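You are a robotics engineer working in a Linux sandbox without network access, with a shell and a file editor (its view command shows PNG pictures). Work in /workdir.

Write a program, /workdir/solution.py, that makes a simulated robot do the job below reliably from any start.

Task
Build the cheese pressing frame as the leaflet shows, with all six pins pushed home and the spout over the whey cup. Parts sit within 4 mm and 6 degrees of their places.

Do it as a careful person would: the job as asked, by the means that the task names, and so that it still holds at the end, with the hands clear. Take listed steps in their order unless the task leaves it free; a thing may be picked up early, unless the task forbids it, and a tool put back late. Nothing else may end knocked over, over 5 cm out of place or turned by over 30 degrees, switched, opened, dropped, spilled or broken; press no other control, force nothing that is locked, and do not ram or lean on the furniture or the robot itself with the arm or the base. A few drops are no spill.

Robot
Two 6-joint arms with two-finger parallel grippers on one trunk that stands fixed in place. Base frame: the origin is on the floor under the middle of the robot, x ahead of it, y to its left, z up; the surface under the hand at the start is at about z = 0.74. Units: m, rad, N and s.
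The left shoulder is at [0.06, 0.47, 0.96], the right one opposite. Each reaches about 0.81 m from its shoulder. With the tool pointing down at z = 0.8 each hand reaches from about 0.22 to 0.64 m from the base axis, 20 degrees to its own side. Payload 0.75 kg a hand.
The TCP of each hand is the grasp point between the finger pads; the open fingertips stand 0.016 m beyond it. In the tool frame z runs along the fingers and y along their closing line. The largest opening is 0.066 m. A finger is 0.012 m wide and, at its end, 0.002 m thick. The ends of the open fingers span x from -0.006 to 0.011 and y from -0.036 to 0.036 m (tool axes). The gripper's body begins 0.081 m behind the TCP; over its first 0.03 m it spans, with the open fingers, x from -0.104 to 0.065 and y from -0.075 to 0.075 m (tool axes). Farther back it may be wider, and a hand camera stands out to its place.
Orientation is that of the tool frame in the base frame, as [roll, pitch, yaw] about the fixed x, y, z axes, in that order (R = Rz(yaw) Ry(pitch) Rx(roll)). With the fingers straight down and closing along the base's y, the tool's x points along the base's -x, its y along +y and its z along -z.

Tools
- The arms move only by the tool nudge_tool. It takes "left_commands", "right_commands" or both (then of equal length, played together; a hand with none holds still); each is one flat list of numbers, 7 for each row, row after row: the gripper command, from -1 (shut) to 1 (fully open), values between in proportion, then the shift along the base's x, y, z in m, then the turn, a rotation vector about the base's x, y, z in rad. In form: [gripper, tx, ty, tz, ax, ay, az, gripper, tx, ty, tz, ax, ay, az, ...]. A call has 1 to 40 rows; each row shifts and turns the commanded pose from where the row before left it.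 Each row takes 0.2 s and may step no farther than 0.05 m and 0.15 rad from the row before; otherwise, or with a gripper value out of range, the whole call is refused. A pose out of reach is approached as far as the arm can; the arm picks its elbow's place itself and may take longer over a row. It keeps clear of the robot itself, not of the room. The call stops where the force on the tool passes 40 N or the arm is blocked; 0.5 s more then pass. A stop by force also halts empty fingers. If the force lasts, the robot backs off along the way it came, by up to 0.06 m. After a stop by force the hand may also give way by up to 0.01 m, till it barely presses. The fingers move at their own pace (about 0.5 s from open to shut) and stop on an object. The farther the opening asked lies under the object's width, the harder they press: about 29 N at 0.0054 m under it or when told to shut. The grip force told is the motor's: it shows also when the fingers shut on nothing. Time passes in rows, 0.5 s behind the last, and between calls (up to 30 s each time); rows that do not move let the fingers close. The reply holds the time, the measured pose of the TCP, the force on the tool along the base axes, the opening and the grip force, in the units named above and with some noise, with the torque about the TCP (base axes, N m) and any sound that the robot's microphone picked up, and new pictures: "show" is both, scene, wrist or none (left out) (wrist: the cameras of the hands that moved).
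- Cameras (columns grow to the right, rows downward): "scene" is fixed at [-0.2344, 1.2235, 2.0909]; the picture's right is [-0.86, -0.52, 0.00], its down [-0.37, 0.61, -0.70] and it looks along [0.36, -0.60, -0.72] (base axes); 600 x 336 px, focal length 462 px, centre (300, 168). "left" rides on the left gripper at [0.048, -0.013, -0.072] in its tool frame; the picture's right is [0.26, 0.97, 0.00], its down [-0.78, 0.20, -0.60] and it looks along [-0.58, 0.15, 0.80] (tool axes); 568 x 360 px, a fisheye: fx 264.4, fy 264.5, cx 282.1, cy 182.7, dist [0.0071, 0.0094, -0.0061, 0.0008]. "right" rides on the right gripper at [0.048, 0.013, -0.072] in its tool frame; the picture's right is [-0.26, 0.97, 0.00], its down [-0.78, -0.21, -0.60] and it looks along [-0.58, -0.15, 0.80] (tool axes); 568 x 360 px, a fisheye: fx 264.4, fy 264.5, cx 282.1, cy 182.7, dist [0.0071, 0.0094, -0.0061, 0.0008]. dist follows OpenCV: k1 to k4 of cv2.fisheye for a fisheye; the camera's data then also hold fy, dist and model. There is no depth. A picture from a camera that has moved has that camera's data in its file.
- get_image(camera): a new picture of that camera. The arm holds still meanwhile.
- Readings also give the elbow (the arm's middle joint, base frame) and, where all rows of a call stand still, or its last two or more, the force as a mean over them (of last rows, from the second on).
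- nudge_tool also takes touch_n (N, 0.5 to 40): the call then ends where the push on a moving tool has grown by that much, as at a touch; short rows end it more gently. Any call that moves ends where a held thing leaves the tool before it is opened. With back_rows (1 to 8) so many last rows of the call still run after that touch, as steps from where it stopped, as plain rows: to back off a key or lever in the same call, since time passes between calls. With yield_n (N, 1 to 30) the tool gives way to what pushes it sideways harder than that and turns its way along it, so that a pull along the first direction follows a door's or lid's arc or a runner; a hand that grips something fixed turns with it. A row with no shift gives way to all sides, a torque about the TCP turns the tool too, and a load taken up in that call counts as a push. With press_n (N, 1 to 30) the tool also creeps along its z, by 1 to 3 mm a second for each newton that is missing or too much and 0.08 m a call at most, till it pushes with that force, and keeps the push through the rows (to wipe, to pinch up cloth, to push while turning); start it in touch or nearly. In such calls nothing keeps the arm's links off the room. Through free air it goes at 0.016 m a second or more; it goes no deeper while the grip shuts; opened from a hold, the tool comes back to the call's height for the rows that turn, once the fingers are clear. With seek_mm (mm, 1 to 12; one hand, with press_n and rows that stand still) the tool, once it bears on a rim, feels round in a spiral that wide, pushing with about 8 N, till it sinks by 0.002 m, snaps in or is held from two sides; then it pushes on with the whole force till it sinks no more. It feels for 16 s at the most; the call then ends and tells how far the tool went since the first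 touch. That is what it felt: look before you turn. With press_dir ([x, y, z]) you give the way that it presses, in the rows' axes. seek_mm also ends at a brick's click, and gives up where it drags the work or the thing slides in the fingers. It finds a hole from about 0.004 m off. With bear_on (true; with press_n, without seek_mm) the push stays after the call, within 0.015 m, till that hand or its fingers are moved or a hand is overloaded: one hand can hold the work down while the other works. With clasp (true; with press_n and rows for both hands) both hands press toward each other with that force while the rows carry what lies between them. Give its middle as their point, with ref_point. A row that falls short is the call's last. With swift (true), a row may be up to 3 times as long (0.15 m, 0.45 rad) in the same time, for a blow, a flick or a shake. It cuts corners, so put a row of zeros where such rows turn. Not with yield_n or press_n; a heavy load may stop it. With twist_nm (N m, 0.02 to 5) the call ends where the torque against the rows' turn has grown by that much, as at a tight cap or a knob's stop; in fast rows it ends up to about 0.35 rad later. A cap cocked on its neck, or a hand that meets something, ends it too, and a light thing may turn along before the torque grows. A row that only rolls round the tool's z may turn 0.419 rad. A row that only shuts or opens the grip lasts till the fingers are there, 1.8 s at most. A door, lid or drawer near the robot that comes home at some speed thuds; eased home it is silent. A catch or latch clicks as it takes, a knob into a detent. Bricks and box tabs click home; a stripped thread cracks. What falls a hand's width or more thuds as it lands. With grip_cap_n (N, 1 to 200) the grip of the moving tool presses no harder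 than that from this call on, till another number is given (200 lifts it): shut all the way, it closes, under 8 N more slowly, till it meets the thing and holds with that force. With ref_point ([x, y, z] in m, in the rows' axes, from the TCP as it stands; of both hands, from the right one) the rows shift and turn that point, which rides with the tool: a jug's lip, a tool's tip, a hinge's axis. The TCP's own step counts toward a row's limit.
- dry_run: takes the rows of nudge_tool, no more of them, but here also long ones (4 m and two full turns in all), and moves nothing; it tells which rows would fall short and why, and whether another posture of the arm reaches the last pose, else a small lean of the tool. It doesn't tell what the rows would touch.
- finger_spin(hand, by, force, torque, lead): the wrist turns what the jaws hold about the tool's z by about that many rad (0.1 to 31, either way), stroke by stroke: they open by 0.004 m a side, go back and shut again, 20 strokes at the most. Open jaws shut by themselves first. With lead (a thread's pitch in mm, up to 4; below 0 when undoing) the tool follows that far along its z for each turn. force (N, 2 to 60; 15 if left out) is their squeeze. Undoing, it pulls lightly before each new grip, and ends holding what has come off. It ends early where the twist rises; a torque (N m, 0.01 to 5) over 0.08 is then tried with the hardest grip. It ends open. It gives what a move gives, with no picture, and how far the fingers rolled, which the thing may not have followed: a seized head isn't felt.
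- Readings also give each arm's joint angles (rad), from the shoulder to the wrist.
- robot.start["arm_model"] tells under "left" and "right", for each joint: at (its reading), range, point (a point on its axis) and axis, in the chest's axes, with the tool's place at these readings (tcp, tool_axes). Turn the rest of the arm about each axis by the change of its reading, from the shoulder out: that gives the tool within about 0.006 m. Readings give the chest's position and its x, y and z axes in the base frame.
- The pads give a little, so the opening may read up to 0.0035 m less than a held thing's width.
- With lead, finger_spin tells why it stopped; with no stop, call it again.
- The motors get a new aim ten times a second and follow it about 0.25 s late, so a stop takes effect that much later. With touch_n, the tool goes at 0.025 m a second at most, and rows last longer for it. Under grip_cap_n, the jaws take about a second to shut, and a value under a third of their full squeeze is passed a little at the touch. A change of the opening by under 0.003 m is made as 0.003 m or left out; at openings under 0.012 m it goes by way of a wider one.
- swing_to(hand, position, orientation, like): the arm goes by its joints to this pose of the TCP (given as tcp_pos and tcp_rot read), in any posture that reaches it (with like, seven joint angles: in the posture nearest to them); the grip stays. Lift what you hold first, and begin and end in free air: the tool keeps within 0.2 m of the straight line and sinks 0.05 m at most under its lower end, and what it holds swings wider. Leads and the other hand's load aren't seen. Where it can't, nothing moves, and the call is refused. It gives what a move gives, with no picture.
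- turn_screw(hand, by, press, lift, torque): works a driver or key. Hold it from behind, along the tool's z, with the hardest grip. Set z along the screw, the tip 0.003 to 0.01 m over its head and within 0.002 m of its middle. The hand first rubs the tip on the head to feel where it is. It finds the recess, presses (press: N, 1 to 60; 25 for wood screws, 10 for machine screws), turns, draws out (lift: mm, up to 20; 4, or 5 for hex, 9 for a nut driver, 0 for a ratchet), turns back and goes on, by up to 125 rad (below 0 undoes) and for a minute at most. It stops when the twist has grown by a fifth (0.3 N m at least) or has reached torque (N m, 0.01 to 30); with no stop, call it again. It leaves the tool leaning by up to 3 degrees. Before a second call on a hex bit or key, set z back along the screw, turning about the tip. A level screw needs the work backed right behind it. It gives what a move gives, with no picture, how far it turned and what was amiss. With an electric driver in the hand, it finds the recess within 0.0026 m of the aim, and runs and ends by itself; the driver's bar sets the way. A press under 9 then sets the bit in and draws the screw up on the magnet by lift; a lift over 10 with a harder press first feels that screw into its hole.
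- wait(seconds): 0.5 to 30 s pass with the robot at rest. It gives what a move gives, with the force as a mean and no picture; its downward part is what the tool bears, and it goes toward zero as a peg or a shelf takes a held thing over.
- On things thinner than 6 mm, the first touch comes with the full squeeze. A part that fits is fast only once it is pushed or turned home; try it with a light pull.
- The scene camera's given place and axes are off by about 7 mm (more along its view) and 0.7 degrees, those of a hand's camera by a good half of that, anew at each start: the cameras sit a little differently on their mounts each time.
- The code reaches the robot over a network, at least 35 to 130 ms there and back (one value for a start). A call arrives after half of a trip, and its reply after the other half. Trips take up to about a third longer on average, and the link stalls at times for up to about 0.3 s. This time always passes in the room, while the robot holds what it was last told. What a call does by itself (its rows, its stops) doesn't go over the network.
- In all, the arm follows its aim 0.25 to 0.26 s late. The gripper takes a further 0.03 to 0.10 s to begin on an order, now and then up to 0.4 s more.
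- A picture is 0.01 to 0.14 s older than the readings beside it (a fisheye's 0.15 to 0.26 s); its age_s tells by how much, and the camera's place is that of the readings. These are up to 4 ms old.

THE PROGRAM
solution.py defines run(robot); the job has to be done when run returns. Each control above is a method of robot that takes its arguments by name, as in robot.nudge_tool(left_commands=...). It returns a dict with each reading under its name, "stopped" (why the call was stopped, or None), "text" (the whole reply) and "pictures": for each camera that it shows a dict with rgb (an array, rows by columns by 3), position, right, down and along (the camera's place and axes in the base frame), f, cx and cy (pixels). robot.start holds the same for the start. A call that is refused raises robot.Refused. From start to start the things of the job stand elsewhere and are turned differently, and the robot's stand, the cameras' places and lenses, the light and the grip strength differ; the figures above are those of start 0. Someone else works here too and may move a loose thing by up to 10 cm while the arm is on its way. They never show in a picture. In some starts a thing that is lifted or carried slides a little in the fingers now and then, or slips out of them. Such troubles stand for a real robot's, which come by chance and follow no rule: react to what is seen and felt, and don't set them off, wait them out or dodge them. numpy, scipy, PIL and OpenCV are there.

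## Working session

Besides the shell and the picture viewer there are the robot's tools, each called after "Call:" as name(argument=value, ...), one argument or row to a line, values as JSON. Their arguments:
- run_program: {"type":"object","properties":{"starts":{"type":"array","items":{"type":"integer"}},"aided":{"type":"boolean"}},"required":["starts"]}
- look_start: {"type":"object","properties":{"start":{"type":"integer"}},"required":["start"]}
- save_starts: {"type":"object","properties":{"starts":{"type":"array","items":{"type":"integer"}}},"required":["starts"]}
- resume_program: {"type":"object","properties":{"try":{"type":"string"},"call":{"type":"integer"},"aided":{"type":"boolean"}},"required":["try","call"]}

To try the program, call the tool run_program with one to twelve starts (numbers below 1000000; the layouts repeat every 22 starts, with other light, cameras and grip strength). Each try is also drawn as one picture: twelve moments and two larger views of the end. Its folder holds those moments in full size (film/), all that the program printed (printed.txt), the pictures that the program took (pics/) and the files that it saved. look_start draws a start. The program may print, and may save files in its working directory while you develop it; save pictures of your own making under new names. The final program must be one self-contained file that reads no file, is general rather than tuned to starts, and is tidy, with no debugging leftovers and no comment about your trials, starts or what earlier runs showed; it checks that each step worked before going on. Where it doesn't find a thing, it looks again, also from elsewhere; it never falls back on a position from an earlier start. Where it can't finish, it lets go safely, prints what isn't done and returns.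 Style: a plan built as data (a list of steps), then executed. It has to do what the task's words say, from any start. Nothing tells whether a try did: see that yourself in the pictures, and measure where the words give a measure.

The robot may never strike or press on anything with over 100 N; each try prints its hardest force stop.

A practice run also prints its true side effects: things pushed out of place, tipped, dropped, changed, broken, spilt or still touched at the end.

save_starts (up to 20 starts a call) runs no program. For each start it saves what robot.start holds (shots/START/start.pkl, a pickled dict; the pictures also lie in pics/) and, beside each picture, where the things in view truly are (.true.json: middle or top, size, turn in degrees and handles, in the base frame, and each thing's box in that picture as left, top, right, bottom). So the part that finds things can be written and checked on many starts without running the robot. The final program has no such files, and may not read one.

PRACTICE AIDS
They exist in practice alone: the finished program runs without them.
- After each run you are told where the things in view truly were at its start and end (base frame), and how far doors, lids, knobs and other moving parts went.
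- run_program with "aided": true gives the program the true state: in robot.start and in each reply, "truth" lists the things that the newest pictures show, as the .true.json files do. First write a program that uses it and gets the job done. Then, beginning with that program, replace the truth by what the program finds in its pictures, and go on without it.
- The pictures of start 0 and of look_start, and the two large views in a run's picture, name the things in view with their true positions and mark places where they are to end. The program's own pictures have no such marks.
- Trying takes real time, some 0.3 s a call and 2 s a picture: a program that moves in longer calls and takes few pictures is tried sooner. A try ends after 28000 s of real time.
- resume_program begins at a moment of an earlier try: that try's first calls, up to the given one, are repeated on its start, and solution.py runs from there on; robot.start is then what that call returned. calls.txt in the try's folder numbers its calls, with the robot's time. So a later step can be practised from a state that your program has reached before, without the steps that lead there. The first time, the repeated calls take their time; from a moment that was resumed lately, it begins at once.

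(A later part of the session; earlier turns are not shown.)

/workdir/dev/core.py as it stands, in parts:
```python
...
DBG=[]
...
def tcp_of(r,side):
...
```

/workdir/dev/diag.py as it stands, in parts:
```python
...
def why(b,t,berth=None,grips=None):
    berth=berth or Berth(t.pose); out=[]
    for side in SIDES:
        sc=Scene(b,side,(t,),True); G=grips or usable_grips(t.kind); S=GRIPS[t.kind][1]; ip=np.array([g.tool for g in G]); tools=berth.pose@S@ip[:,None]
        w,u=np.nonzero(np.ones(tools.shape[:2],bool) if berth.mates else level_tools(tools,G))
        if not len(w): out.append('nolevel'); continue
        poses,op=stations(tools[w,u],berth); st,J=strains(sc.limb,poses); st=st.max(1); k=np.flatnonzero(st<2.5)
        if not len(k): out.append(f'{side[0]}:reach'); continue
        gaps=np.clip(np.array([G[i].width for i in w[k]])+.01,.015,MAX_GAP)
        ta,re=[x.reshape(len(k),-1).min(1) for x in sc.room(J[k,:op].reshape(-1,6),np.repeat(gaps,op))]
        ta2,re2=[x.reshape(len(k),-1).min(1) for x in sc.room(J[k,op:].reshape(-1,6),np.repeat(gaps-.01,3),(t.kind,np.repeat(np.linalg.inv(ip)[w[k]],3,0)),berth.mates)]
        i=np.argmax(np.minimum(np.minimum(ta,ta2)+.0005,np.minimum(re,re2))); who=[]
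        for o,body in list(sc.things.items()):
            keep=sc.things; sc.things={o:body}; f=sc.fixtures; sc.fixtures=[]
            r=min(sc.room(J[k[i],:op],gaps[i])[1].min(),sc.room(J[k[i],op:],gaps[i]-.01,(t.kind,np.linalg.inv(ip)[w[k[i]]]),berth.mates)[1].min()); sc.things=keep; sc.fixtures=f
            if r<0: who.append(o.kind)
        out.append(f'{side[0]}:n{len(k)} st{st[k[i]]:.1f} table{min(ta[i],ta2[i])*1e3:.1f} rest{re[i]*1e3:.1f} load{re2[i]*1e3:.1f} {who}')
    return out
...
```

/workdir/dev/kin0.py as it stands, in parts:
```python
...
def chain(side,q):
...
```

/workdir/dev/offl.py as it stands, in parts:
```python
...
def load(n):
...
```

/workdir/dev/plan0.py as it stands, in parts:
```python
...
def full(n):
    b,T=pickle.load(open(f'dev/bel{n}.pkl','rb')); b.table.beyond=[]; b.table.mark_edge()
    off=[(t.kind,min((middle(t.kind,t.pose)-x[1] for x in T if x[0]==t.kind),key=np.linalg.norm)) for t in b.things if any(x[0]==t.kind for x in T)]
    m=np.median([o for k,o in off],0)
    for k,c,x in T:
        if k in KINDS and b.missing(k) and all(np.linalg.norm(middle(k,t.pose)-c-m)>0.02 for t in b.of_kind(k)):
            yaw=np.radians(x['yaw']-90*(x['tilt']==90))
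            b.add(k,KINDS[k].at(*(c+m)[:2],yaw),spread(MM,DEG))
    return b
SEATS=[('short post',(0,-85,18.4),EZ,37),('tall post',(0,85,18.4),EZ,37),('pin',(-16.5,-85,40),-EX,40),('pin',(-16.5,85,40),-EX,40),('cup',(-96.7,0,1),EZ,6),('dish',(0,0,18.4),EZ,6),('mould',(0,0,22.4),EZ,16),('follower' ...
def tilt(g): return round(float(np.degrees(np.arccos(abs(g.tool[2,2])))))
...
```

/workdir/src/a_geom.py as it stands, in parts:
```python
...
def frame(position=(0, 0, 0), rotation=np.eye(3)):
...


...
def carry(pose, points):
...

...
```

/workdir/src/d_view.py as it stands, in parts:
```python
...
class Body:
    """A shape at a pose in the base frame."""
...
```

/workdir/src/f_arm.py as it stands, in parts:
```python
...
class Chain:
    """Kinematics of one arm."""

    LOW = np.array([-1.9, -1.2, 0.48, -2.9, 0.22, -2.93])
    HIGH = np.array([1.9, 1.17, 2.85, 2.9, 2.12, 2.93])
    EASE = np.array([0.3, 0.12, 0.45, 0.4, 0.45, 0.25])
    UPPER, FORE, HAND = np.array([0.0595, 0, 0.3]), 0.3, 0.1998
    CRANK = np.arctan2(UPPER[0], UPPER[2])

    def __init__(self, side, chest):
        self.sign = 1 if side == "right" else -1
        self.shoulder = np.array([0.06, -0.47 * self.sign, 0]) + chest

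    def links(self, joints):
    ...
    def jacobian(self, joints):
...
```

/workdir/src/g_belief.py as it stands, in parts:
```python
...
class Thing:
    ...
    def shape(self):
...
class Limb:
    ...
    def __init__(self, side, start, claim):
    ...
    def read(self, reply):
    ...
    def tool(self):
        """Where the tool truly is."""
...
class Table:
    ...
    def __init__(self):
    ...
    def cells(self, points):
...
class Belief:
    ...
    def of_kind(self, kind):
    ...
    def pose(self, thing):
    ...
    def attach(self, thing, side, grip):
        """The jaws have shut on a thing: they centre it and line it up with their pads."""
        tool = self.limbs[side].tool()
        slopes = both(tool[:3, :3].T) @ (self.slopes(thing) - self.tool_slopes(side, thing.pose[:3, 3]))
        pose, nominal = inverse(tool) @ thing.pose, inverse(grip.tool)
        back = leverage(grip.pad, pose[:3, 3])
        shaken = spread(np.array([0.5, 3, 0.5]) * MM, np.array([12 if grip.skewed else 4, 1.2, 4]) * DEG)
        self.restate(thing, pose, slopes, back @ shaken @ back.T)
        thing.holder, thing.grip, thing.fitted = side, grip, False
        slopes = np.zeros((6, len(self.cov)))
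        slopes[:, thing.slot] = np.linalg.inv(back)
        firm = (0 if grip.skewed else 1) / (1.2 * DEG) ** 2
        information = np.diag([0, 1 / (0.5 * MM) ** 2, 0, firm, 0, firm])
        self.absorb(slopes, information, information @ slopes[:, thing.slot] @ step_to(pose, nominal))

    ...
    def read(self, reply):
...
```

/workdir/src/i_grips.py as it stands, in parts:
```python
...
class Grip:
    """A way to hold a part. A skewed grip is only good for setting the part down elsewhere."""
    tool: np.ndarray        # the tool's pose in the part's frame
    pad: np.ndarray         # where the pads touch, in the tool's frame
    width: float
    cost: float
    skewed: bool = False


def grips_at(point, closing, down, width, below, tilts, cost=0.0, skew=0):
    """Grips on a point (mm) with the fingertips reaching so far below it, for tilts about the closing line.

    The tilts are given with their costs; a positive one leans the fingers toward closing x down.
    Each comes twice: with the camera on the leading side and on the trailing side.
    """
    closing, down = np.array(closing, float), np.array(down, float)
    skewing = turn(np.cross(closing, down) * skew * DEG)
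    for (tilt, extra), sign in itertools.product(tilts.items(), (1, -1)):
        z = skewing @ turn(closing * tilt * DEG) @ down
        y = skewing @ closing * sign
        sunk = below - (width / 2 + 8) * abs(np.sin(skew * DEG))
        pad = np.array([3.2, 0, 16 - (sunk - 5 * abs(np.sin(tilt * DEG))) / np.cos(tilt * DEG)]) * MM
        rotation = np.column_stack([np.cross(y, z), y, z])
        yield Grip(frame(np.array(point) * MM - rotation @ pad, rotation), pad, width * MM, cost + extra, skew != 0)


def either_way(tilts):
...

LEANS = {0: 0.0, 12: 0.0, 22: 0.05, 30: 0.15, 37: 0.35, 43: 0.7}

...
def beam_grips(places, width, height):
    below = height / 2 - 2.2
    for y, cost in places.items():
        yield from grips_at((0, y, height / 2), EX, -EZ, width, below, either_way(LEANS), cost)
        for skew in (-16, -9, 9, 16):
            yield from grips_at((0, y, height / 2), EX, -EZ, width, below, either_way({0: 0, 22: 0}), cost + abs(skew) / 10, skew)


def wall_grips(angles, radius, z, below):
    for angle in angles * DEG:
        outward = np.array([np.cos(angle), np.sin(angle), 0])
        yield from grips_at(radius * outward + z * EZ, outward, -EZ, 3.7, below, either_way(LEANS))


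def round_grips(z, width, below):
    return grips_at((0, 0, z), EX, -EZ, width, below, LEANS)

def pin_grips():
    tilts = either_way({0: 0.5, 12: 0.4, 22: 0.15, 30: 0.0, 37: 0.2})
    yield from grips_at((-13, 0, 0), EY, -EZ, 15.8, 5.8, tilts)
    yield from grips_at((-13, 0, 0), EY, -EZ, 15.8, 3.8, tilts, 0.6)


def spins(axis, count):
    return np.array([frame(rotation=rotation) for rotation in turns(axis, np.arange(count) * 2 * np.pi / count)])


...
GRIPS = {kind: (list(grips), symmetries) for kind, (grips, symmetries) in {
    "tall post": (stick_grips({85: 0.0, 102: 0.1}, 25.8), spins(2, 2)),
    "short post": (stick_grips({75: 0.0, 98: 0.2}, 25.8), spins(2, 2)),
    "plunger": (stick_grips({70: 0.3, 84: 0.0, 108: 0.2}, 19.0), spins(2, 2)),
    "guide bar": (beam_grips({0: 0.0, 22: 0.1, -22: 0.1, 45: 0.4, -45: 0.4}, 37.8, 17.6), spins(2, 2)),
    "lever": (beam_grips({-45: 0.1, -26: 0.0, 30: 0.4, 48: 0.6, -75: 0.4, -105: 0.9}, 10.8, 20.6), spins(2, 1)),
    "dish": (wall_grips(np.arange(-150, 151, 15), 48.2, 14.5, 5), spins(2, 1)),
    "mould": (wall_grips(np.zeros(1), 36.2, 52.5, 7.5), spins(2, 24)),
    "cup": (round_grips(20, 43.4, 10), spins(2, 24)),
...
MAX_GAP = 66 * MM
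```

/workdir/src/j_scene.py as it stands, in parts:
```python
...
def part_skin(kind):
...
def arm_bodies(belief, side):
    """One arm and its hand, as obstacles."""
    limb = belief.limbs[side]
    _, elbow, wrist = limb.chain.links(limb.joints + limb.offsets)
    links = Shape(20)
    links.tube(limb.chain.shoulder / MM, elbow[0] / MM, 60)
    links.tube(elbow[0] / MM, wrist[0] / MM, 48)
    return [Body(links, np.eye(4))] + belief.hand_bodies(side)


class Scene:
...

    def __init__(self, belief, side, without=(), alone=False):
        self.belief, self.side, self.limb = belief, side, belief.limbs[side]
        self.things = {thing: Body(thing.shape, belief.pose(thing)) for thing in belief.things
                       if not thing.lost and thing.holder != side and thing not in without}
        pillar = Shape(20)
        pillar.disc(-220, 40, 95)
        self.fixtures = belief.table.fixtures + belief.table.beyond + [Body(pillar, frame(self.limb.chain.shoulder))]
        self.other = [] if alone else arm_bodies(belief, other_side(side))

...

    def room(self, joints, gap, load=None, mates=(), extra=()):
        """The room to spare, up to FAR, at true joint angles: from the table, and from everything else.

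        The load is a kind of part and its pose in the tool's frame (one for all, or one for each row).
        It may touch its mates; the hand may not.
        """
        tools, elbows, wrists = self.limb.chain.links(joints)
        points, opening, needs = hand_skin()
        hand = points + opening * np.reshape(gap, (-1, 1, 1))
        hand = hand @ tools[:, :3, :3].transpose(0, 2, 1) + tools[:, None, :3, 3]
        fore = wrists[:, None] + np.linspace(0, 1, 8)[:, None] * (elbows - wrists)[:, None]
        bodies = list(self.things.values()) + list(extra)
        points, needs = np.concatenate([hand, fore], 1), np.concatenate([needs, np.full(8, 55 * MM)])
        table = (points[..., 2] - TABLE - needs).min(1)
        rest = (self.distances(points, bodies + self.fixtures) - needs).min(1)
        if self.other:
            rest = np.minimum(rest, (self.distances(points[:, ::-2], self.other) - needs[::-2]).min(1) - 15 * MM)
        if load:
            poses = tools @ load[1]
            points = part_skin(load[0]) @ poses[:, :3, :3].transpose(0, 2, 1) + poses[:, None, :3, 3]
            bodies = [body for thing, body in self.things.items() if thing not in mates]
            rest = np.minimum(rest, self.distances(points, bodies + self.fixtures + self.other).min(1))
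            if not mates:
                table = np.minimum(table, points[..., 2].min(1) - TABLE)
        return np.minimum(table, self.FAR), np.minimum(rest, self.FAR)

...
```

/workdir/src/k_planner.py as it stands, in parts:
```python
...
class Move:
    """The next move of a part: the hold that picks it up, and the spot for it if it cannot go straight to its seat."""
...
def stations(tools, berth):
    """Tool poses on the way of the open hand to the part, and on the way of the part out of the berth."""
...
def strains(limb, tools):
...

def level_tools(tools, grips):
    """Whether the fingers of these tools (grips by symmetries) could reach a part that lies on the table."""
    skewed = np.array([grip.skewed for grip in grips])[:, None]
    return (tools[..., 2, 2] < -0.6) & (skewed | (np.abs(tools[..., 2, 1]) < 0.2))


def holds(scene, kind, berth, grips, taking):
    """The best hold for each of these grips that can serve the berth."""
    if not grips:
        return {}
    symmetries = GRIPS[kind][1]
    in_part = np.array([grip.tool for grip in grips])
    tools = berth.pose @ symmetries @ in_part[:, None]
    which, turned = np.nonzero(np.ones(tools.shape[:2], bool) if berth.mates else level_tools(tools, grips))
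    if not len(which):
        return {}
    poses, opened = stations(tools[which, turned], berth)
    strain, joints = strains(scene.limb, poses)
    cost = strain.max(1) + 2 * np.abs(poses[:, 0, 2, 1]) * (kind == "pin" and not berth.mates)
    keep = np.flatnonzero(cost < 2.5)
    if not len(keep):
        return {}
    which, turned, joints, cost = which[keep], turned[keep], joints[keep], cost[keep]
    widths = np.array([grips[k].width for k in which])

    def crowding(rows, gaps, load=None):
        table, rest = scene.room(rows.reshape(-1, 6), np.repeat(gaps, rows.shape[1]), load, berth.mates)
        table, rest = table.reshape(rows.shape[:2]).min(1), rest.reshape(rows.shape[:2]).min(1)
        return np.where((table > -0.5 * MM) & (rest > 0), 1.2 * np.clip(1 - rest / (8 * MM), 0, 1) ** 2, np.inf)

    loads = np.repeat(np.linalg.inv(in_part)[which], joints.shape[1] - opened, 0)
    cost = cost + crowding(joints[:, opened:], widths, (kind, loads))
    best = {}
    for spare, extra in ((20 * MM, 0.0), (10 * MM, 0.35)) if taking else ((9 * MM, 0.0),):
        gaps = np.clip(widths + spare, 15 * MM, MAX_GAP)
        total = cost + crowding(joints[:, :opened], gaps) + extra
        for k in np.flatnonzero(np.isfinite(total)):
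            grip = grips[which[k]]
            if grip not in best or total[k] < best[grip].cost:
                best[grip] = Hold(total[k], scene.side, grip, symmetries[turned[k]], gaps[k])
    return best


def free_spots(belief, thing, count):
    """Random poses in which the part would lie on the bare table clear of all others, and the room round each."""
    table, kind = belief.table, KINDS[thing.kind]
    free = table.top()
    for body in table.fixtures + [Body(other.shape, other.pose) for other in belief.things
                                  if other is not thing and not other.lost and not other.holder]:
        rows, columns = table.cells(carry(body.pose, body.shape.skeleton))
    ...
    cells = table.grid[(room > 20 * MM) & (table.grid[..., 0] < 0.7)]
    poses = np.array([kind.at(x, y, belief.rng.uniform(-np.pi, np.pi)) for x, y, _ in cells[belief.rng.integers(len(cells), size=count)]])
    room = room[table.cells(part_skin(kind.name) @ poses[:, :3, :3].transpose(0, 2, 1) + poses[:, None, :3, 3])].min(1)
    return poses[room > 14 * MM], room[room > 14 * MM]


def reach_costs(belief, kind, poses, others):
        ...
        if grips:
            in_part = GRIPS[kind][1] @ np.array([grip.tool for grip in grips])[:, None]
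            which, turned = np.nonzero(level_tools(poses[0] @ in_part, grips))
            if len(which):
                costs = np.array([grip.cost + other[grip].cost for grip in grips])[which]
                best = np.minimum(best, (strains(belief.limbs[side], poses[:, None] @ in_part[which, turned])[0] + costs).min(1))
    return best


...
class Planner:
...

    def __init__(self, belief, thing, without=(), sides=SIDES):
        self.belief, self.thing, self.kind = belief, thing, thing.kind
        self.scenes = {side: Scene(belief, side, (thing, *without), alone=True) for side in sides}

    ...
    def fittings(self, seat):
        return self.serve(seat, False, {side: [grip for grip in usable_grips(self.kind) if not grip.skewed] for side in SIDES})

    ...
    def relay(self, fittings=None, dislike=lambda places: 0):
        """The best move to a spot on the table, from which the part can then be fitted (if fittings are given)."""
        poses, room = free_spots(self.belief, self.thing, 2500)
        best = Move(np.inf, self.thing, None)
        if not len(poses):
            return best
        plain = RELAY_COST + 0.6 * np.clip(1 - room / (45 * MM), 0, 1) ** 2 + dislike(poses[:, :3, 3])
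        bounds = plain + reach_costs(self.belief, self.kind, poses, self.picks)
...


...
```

View /workdir/v/a.png

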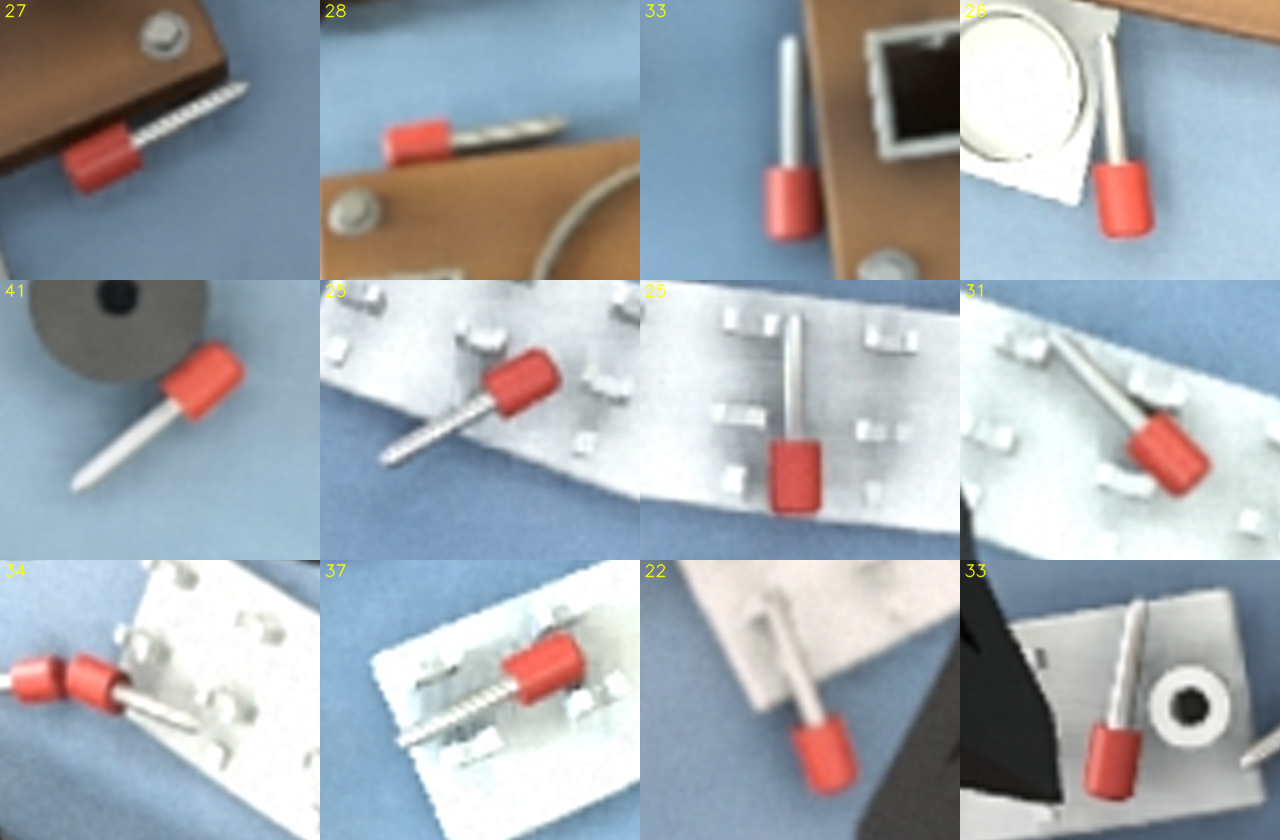

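```bash
cd /workdir && python - <<'E'
p='src/i_grips.py'; s=open(p).read()
s=s.replace('''    """A way to hold a part. A skewed grip is only good for setting the part down elsewhere."""''','''    """A way to hold a part. A makeshift one is only good for setting the part down elsewhere."""''')
s=s.replace("    skewed: bool = False\n","    makeshift: bool = False\n")
s=s.replace("tilts, cost=0.0, skew=0):","tilts, cost=0.0, skew=0, makeshift=False):")
s=s.replace("cost + extra, skew != 0)","cost + extra,\n                   makeshift or skew != 0)")
s=s.replace("LEANS = {0: 0.0, 12: 0.0, 22: 0.05, 30: 0.15, 37: 0.35, 43: 0.7}","LEANS = {0: 0.0, 12: 0.0, 22: 0.05, 30: 0.15, 37: 0.35, 43: 0.7, 50: 1.3}")
s=s.replace("for skew in (-16, -9, 9, 16):","for skew in (-24, -16, -9, 9, 16, 24):")
s=s.replace('''        yield from grips_at(radius * outward + z * EZ, outward, -EZ, 3.7, below, either_way(LEANS))
''','''        yield from grips_at(radius * outward + z * EZ, outward, -EZ, 3.7, below, either_way(LEANS))
        for skew in skews:
            yield from grips_at(radius * outward + z * EZ, outward, -EZ, 3.7, below + 3, either_way({43: 0.7, 50: 1.0, 57: 1.4}),
                                abs(skew) / 12, skew)
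''').replace("def wall_grips(angles, radius, z, below):","def wall_grips(angles, radius, z, below, skews=()):")
s=s.replace("wall_grips(np.zeros(1), 36.2, 52.5, 7.5)","wall_grips(np.zeros(1), 36.2, 52.5, 7.5, (-24, -12, 12, 24))")
s=s.replace('''    yield from grips_at((-13, 0, 0), EY, -EZ, 15.8, 3.8, tilts, 0.6)
''','''    yield from grips_at((-13, 0, 0), EY, -EZ, 15.8, 3.8, tilts, 0.6)
    for tilt, cost in either_way({0: 0.4, 15: 0.5, 30: 0.8}).items():
        yield from grips_at((-10.8, 0, 5.8), EX, -EZ, 21.6, 2 + 4 * abs(np.sin(tilt * DEG)), {tilt: cost}, makeshift=True)
        for x in (8, 18):
            yield from grips_at((x, 0, 0), EY, -EZ, 6, 3, {tilt: cost}, x / 20, makeshift=True)
''')
open(p,'w').write(s)
p='src/g_belief.py'; s=open(p).read(); s=s.replace("grip.skewed","grip.makeshift"); open(p,'w').write(s)
p='src/f_arm.py'; s=open(p).read(); s=s.replace("[1.9, 1.17,","[1.9, 1.19,").replace("[0.3, 0.12, 0.45,","[0.3, 0.14, 0.45,"); open(p,'w').write(s)
p='src/j_scene.py'; s=open(p).read()
s=s.replace("def __init__(self, belief, side, without=(), alone=False):","def __init__(self, belief, side, without=(), alone=False, ghosts=()):")
s=s.replace("self.fixtures = belief.table.fixtures + belief.table.beyond + [Body(pillar, frame(self.limb.chain.shoulder))]","self.fixtures = [*belief.table.fixtures, *belief.table.beyond, *ghosts, Body(pillar, frame(self.limb.chain.shoulder))]")
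s=s.replace("load=None, mates=(), extra=()):","load=None, mates=()):").replace("bodies = list(self.things.values()) + list(extra)","bodies = list(self.things.values())")
open(p,'w').write(s)
p='src/k_planner.py'; s=open(p).read()
s=s.replace('''    skewed = np.array([grip.skewed for grip in grips])[:, None]
    return (tools[..., 2, 2] < -0.6) & (skewed | (np.abs(tools[..., 2, 1]) < 0.2))
''','''    meant = np.array([np.abs(grip.tool[:3, 1]).min() if grip.makeshift else 0 for grip in grips])
    return (tools[..., 2, 2] < -0.45) & (np.abs(tools[..., 2, 1]) < 0.45)
''')
s=s.replace('''def level_tools(tools, grips):
    """Whether the fingers of these tools (grips by symmetries) could reach a part that lies on the table."""
    meant = np.array([np.abs(grip.tool[:3, 1]).min() if grip.makeshift else 0 for grip in grips])
    return (tools[..., 2, 2] < -0.45) & (np.abs(tools[..., 2, 1]) < 0.45)
''','''def right_way_up(kind, pose):
    """The symmetries that leave a part, as it lies, with that side up for which its grips are made."""
    ups = (pose @ GRIPS[kind][1])[:, 2, :3] @ (-EY if KINDS[kind].resting[2, 1] else EZ)
    return GRIPS[kind][1][ups > ups.max() - 0.02]
''')
s=s.replace('''    symmetries = GRIPS[kind][1]
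    in_part = np.array([grip.tool for grip in grips])
    tools = berth.pose @ symmetries @ in_part[:, None]
    which, turned = np.nonzero(np.ones(tools.shape[:2], bool) if berth.mates else level_tools(tools, grips))
    if not len(which):
        return {}
    poses, opened = stations(tools[which, turned], berth)
    strain, joints = strains(scene.limb, poses)
    cost = strain.max(1) + 2 * np.abs(poses[:, 0, 2, 1]) * (kind == "pin" and not berth.mates)
''','''    symmetries = GRIPS[kind][1] if berth.mates else right_way_up(kind, berth.pose)
    in_part = np.array([grip.tool for grip in grips])
    which, turned = (grid.ravel() for grid in np.indices((len(grips), len(symmetries))))
    poses, opened = stations(berth.pose @ symmetries[turned] @ in_part[which], berth)
    strain, joints = strains(scene.limb, poses)
    cost = strain.max(1) + (0 if berth.mates else 20 * (1 - np.abs((berth.pose @ symmetries[turned])[:, 2, 2])) * (kind == "pin"))
''')
s=s.replace('''    cost = strain.max(1) + (0 if berth.mates else 20 * (1 - np.abs((berth.pose @ symmetries[turned])[:, 2, 2])) * (kind == "pin"))
''','''    cost = strain.max(1)
    if kind == "pin" and not berth.mates:
        cost += 2 * np.abs((berth.pose @ symmetries[turned])[:, 2, 1])
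''')
s=s.replace('''    def crowding(rows, gaps, load=None):
        table, rest = scene.room(rows.reshape(-1, 6), np.repeat(gaps, rows.shape[1]), load, berth.mates)
        table, rest = table.reshape(rows.shape[:2]).min(1), rest.reshape(rows.shape[:2]).min(1)
        return np.where((table > -0.5 * MM) & (rest > 0), 1.2 * np.clip(1 - rest / (8 * MM), 0, 1) ** 2, np.inf)

    loads = np.repeat(np.linalg.inv(in_part)[which], joints.shape[1] - opened, 0)
    cost = cost + crowding(joints[:, opened:], widths, (kind, loads))
''','''    def crowding(rows, gaps):
        table, rest = (room.reshape(rows.shape[:2]).min(1) for room in scene.room(rows.reshape(-1, 6), np.repeat(gaps, rows.shape[1])))
        return np.where((table > -0.8 * MM) & (rest > -1.2 * MM), 1.2 * np.clip(1 - rest / (8 * MM), 0, 2) ** 2, np.inf)

    cost = cost + crowding(joints[:, opened:], widths) / 2
''')
s=s.replace("gaps = np.clip(widths + spare, 15 * MM, MAX_GAP)","gaps = np.clip(widths + spare, 13 * MM, MAX_GAP)")
s=s.replace("((20 * MM, 0.0), (10 * MM, 0.35)) if taking else ((9 * MM, 0.0),)","((20 * MM, 0.0), (11 * MM, 0.3), (6 * MM, 0.9)) if taking else ((8 * MM, 0.0),)")
s=s.replace('''    poses = np.array([kind.at(x, y, belief.rng.uniform(-np.pi, np.pi)) for x, y, _ in cells[belief.rng.integers(len(cells), size=count)]])
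    room = room[table.cells(part_skin(kind.name) @ poses[:, :3, :3].transpose(0, 2, 1) + poses[:, None, :3, 3])].min(1)
    return poses[room > 14 * MM], room[room > 14 * MM]
''','''    poses = np.tile(np.eye(4), (count, 1, 1))
    poses[:, :3, :3], poses[:, :3, 3] = rz(belief.rng.uniform(-np.pi, np.pi, count)), cells[belief.rng.integers(len(cells), size=count)]
    poses = poses @ kind.resting
    room = room[table.cells(part_skin(kind.name)[:60] @ poses[:, :3, :3].transpose(0, 2, 1) + poses[:, None, :3, 3])].min(1)
    return poses[room > 11 * MM], room[room > 11 * MM]
''')
s=s.replace('''            in_part = GRIPS[kind][1] @ np.array([grip.tool for grip in grips])[:, None]
            which, turned = np.nonzero(level_tools(poses[0] @ in_part, grips))
            if len(which):
                costs = np.array([grip.cost + other[grip].cost for grip in grips])[which]
                best = np.minimum(best, (strains(belief.limbs[side], poses[:, None] @ in_part[which, turned])[0] + costs).min(1))
''','''            limb = belief.limbs[side]
            near = np.flatnonzero(np.linalg.norm((poses[:, :3, 3] - limb.chain.shoulder)[:, :2], axis=1) < 0.72)
            in_part = right_way_up(kind, poses[0])[::1 + (kind not in ("pin", "guide bar")), None] @ np.array([grip.tool for grip in grips])
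            costs = strains(limb, poses[near, None, None] @ in_part)[0] + [grip.cost + other[grip].cost for grip in grips]
            best[near] = np.minimum(best[near], costs.min((1, 2), initial=np.inf))
''')
s=s.replace("def __init__(self, belief, thing, without=(), sides=SIDES):","def __init__(self, belief, thing, without=(), sides=SIDES, ghosts=()):").replace("(thing, *without), alone=True)","(thing, *without), True, ghosts)")
s=s.replace("if not grip.skewed] for side","if not grip.makeshift] for side")
s=s.replace('''        poses, room = free_spots(self.belief, self.thing, 2500)
        best = Move(np.inf, self.thing, None)
        if not len(poses):
            return best
''','''        poses, room = free_spots(self.belief, self.thing, 12000)
        best = Move(np.inf, self.thing, None)
        within = np.ones(len(poses), bool)
        for served in filter(None, (self.picks, fittings)):
            shoulders = np.reshape([self.belief.limbs[side].chain.shoulder[:2] for side in served if served[side]], (-1, 2))
            within &= (np.linalg.norm(poses[:, None, :2, 3] - shoulders, axis=2) < 0.7).any(1)
        poses, room = poses[within][:900], room[within][:900]
        if not len(poses):
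            return best
''')
open(p,'w').write(s)
p='dev/plan0.py'; s=open(p).read()
s=s.replace("yaw=np.radians(x['yaw']-90*(x['tilt']==90))","yaw=np.radians(x['yaw']+90*(x['tilt']!=90))")
s=s.replace("    return b\n","""    for t in b.of_kind('pin'):
        t.pose[2,3]-=min(0,carry(t.pose,t.shape.skeleton)[:,2].min()-TABLE)
    return b
""")
open(p,'w').write(s)
p='dev/diag.py'; s=open(p).read()
s=s.replace("S=GRIPS[t.kind][1];","S=GRIPS[t.kind][1] if berth.mates else right_way_up(t.kind,berth.pose);").replace("np.ones(tools.shape[:2],bool) if berth.mates else level_tools(tools,G)","np.ones(tools.shape[:2],bool)")
s=s.replace(",(t.kind,np.repeat(np.linalg.inv(ip)[w[k]],3,0)),berth.mates)]",")]").replace(",(t.kind,np.linalg.inv(ip)[w[k[i]]]),berth.mates)[1]",")[1]")
open(p,'w').write(s)
E
sed -n '/^def holds/,/^def free_spots/p' src/k_planner.py | head -50; time bash dev/par.sh dev/diag.py
```

```text
def holds(scene, kind, berth, grips, taking):
    """The best hold for each of these grips that can serve the berth."""
    if not grips:
        return {}
    symmetries = GRIPS[kind][1] if berth.mates else right_way_up(kind, berth.pose)
    in_part = np.array([grip.tool for grip in grips])
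    which, turned = (grid.ravel() for grid in np.indices((len(grips), len(symmetries))))
    poses, opened = stations(berth.pose @ symmetries[turned] @ in_part[which], berth)
    strain, joints = strains(scene.limb, poses)
    cost = strain.max(1)
    if kind == "pin" and not berth.mates:
        cost += 2 * np.abs((berth.pose @ symmetries[turned])[:, 2, 1])
    keep = np.flatnonzero(cost < 2.5)
    if not len(keep):
        return {}
    which, turned, joints, cost = which[keep], turned[keep], joints[keep], cost[keep]
    widths = np.array([grips[k].width for k in which])

    def crowding(rows, gaps):
        table, rest = (room.reshape(rows.shape[:2]).min(1) for room in scene.room(rows.reshape(-1, 6), np.repeat(gaps, rows.shape[1])))
        return np.where((table > -0.8 * MM) & (rest > -1.2 * MM), 1.2 * np.clip(1 - rest / (8 * MM), 0, 2) ** 2, np.inf)

    cost = cost + crowding(joints[:, opened:], widths) / 2
    best = {}
    for spare, extra in ((20 * MM, 0.0), (11 * MM, 0.3), (6 * MM, 0.9)) if taking else ((8 * MM, 0.0),):
        gaps = np.clip(widths + spare, 13 * MM, MAX_GAP)
        total = cost + crowding(joints[:, :opened], gaps) + extra
        for k in np.flatnonzero(np.isfinite(total)):
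            grip = grips[which[k]]
            if grip not in best or total[k] < best[grip].cost:
                best[grip] = Hold(total[k], scene.side, grip, symmetries[turned[k]], gaps[k])
    return best


def free_spots(belief, thing, count):
real	2m21.192s
user	4m34.906s
sys	0m3.689s
```

```bash
cd /workdir && cat > dev/t.py <<'E'
from offl import *
for f in ['runs/005_start17/log.pkl','runs/006_start0/log.pkl','runs/006_start1/log.pkl','runs/007_start3/log.pkl']:
  if not os.path.exists(f): continue
  L=[e for e in pickle.load(open(f,'rb')) if e['kind']=='move']
  for side in SIDES:
    ch=Chain(side,np.array([0,0,.96])); X=[];Y=[]
    for e in L:
        if e['side']!=side or e['r']['stopped']: continue
        r=e['r']; q=ch.near(tcp_of(r,side),np.delete(r[side+'_joint angles'],2)); c=ch.near(frame(e['p'],e['R']),q)
        if np.abs(c-q).max()>0.1: continue
        X.append(c-q); Y.append(ch.jacobian(q).T@np.r_[r.get(side+'_mean force',r[side+'_wrist_force']),r[side+'_moment']])
    if len(X)<15: continue
    X,Y=np.array(X),np.array(Y)
    print(f[5:16],side,len(X),'k',[round(np.polyfit(X[:,j],Y[:,j],1)[0]) for j in range(6)],'corr',[round(float(np.corrcoef(X[:,j],Y[:,j])[0,1]),2) for j in range(6)],'sdX',np.round(X.std(0)*1e3,1),'tau range',np.round(np.percentile(np.abs(Y),80,axis=0),2))
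E
python dev/t.py; cat dev/ana1.py; ls runs/00[67]*
```

```text
005_start17 left 33 k [3, -6, -22, -1, 6, 0] corr [0.12, -0.19, -0.27, -0.17, 0.12, 0.16] sdX [ 9.5 18.6 19.9 20.4 22.7 20.9] tau range [0.28 0.99 2.05 0.17 1.61 0.05]
005_start17 right 31 k [-9, -31, -80, -2, 13, 0] corr [-0.21, -0.6, -0.54, -0.15, 0.15, -0.09] sdX [ 5.1 15.  11.3 12.6 11.7 10.8] tau range [0.23 1.19 2.11 0.17 1.32 0.04]
006_start0/ left 168 k [-22, -42, -109, 3, 16, 2] corr [-0.19, -0.61, -0.69, 0.16, 0.21, 0.22] sdX [3.5 9.7 7.6 7.3 8.6 5.8] tau range [0.51 0.87 1.55 0.2  0.9  0.06]
006_start1/ left 168 k [-30, -38, -76, 3, 11, 0] corr [-0.27, -0.58, -0.54, 0.13, 0.18, 0.05] sdX [ 3.6  9.9  8.5  6.8 10.1  5.1] tau range [0.55 0.93 1.5  0.2  0.82 0.06]
import sys;sys.path.insert(0,'dev')
from base1 import *
L=pickle.load(open(sys.argv[1],'rb'))
pq=None
for i,e in enumerate(L):
    if e['kind']!='move' or e['side']!='left':continue
    s=e['side'];r=e['r'];q=np.delete(r[s+'_joint angles'],2)
    qc=min(ik(s,e['p'],e['R']),key=lambda a:np.abs(a-q).sum())
    p=np.array(r[s+'_tcp_pos']);R=Rrpy(r[s+'_tcp_rot'])
    qm=min(ik(s,p,R),key=lambda a:np.abs(a-q).sum())
    if pq is None: pq=qm;p0=e['p']
    f=lambda v,n=4:' '.join(f'{1000*x:{n}.0f}' for x in v)
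    if 1<i<40 or 70<i<104 or i>148: print(i,f(e['p']-p0),'|',' '.join(f'{1000*x:5.1f}' for x in p-e['p']),'|',f(qm-pq),'|',f(qm-qc,3))
runs/006_start0:
calls.txt
film
film.png
log.pkl
pics
printed.txt
solution.py

runs/006_start1:
calls.txt
film
film.png
log.pkl
pics
printed.txt
solution.py

runs/007_start3:
calls.txt
film
film.png
log.pkl
pics
printed.txt
solution.py
```

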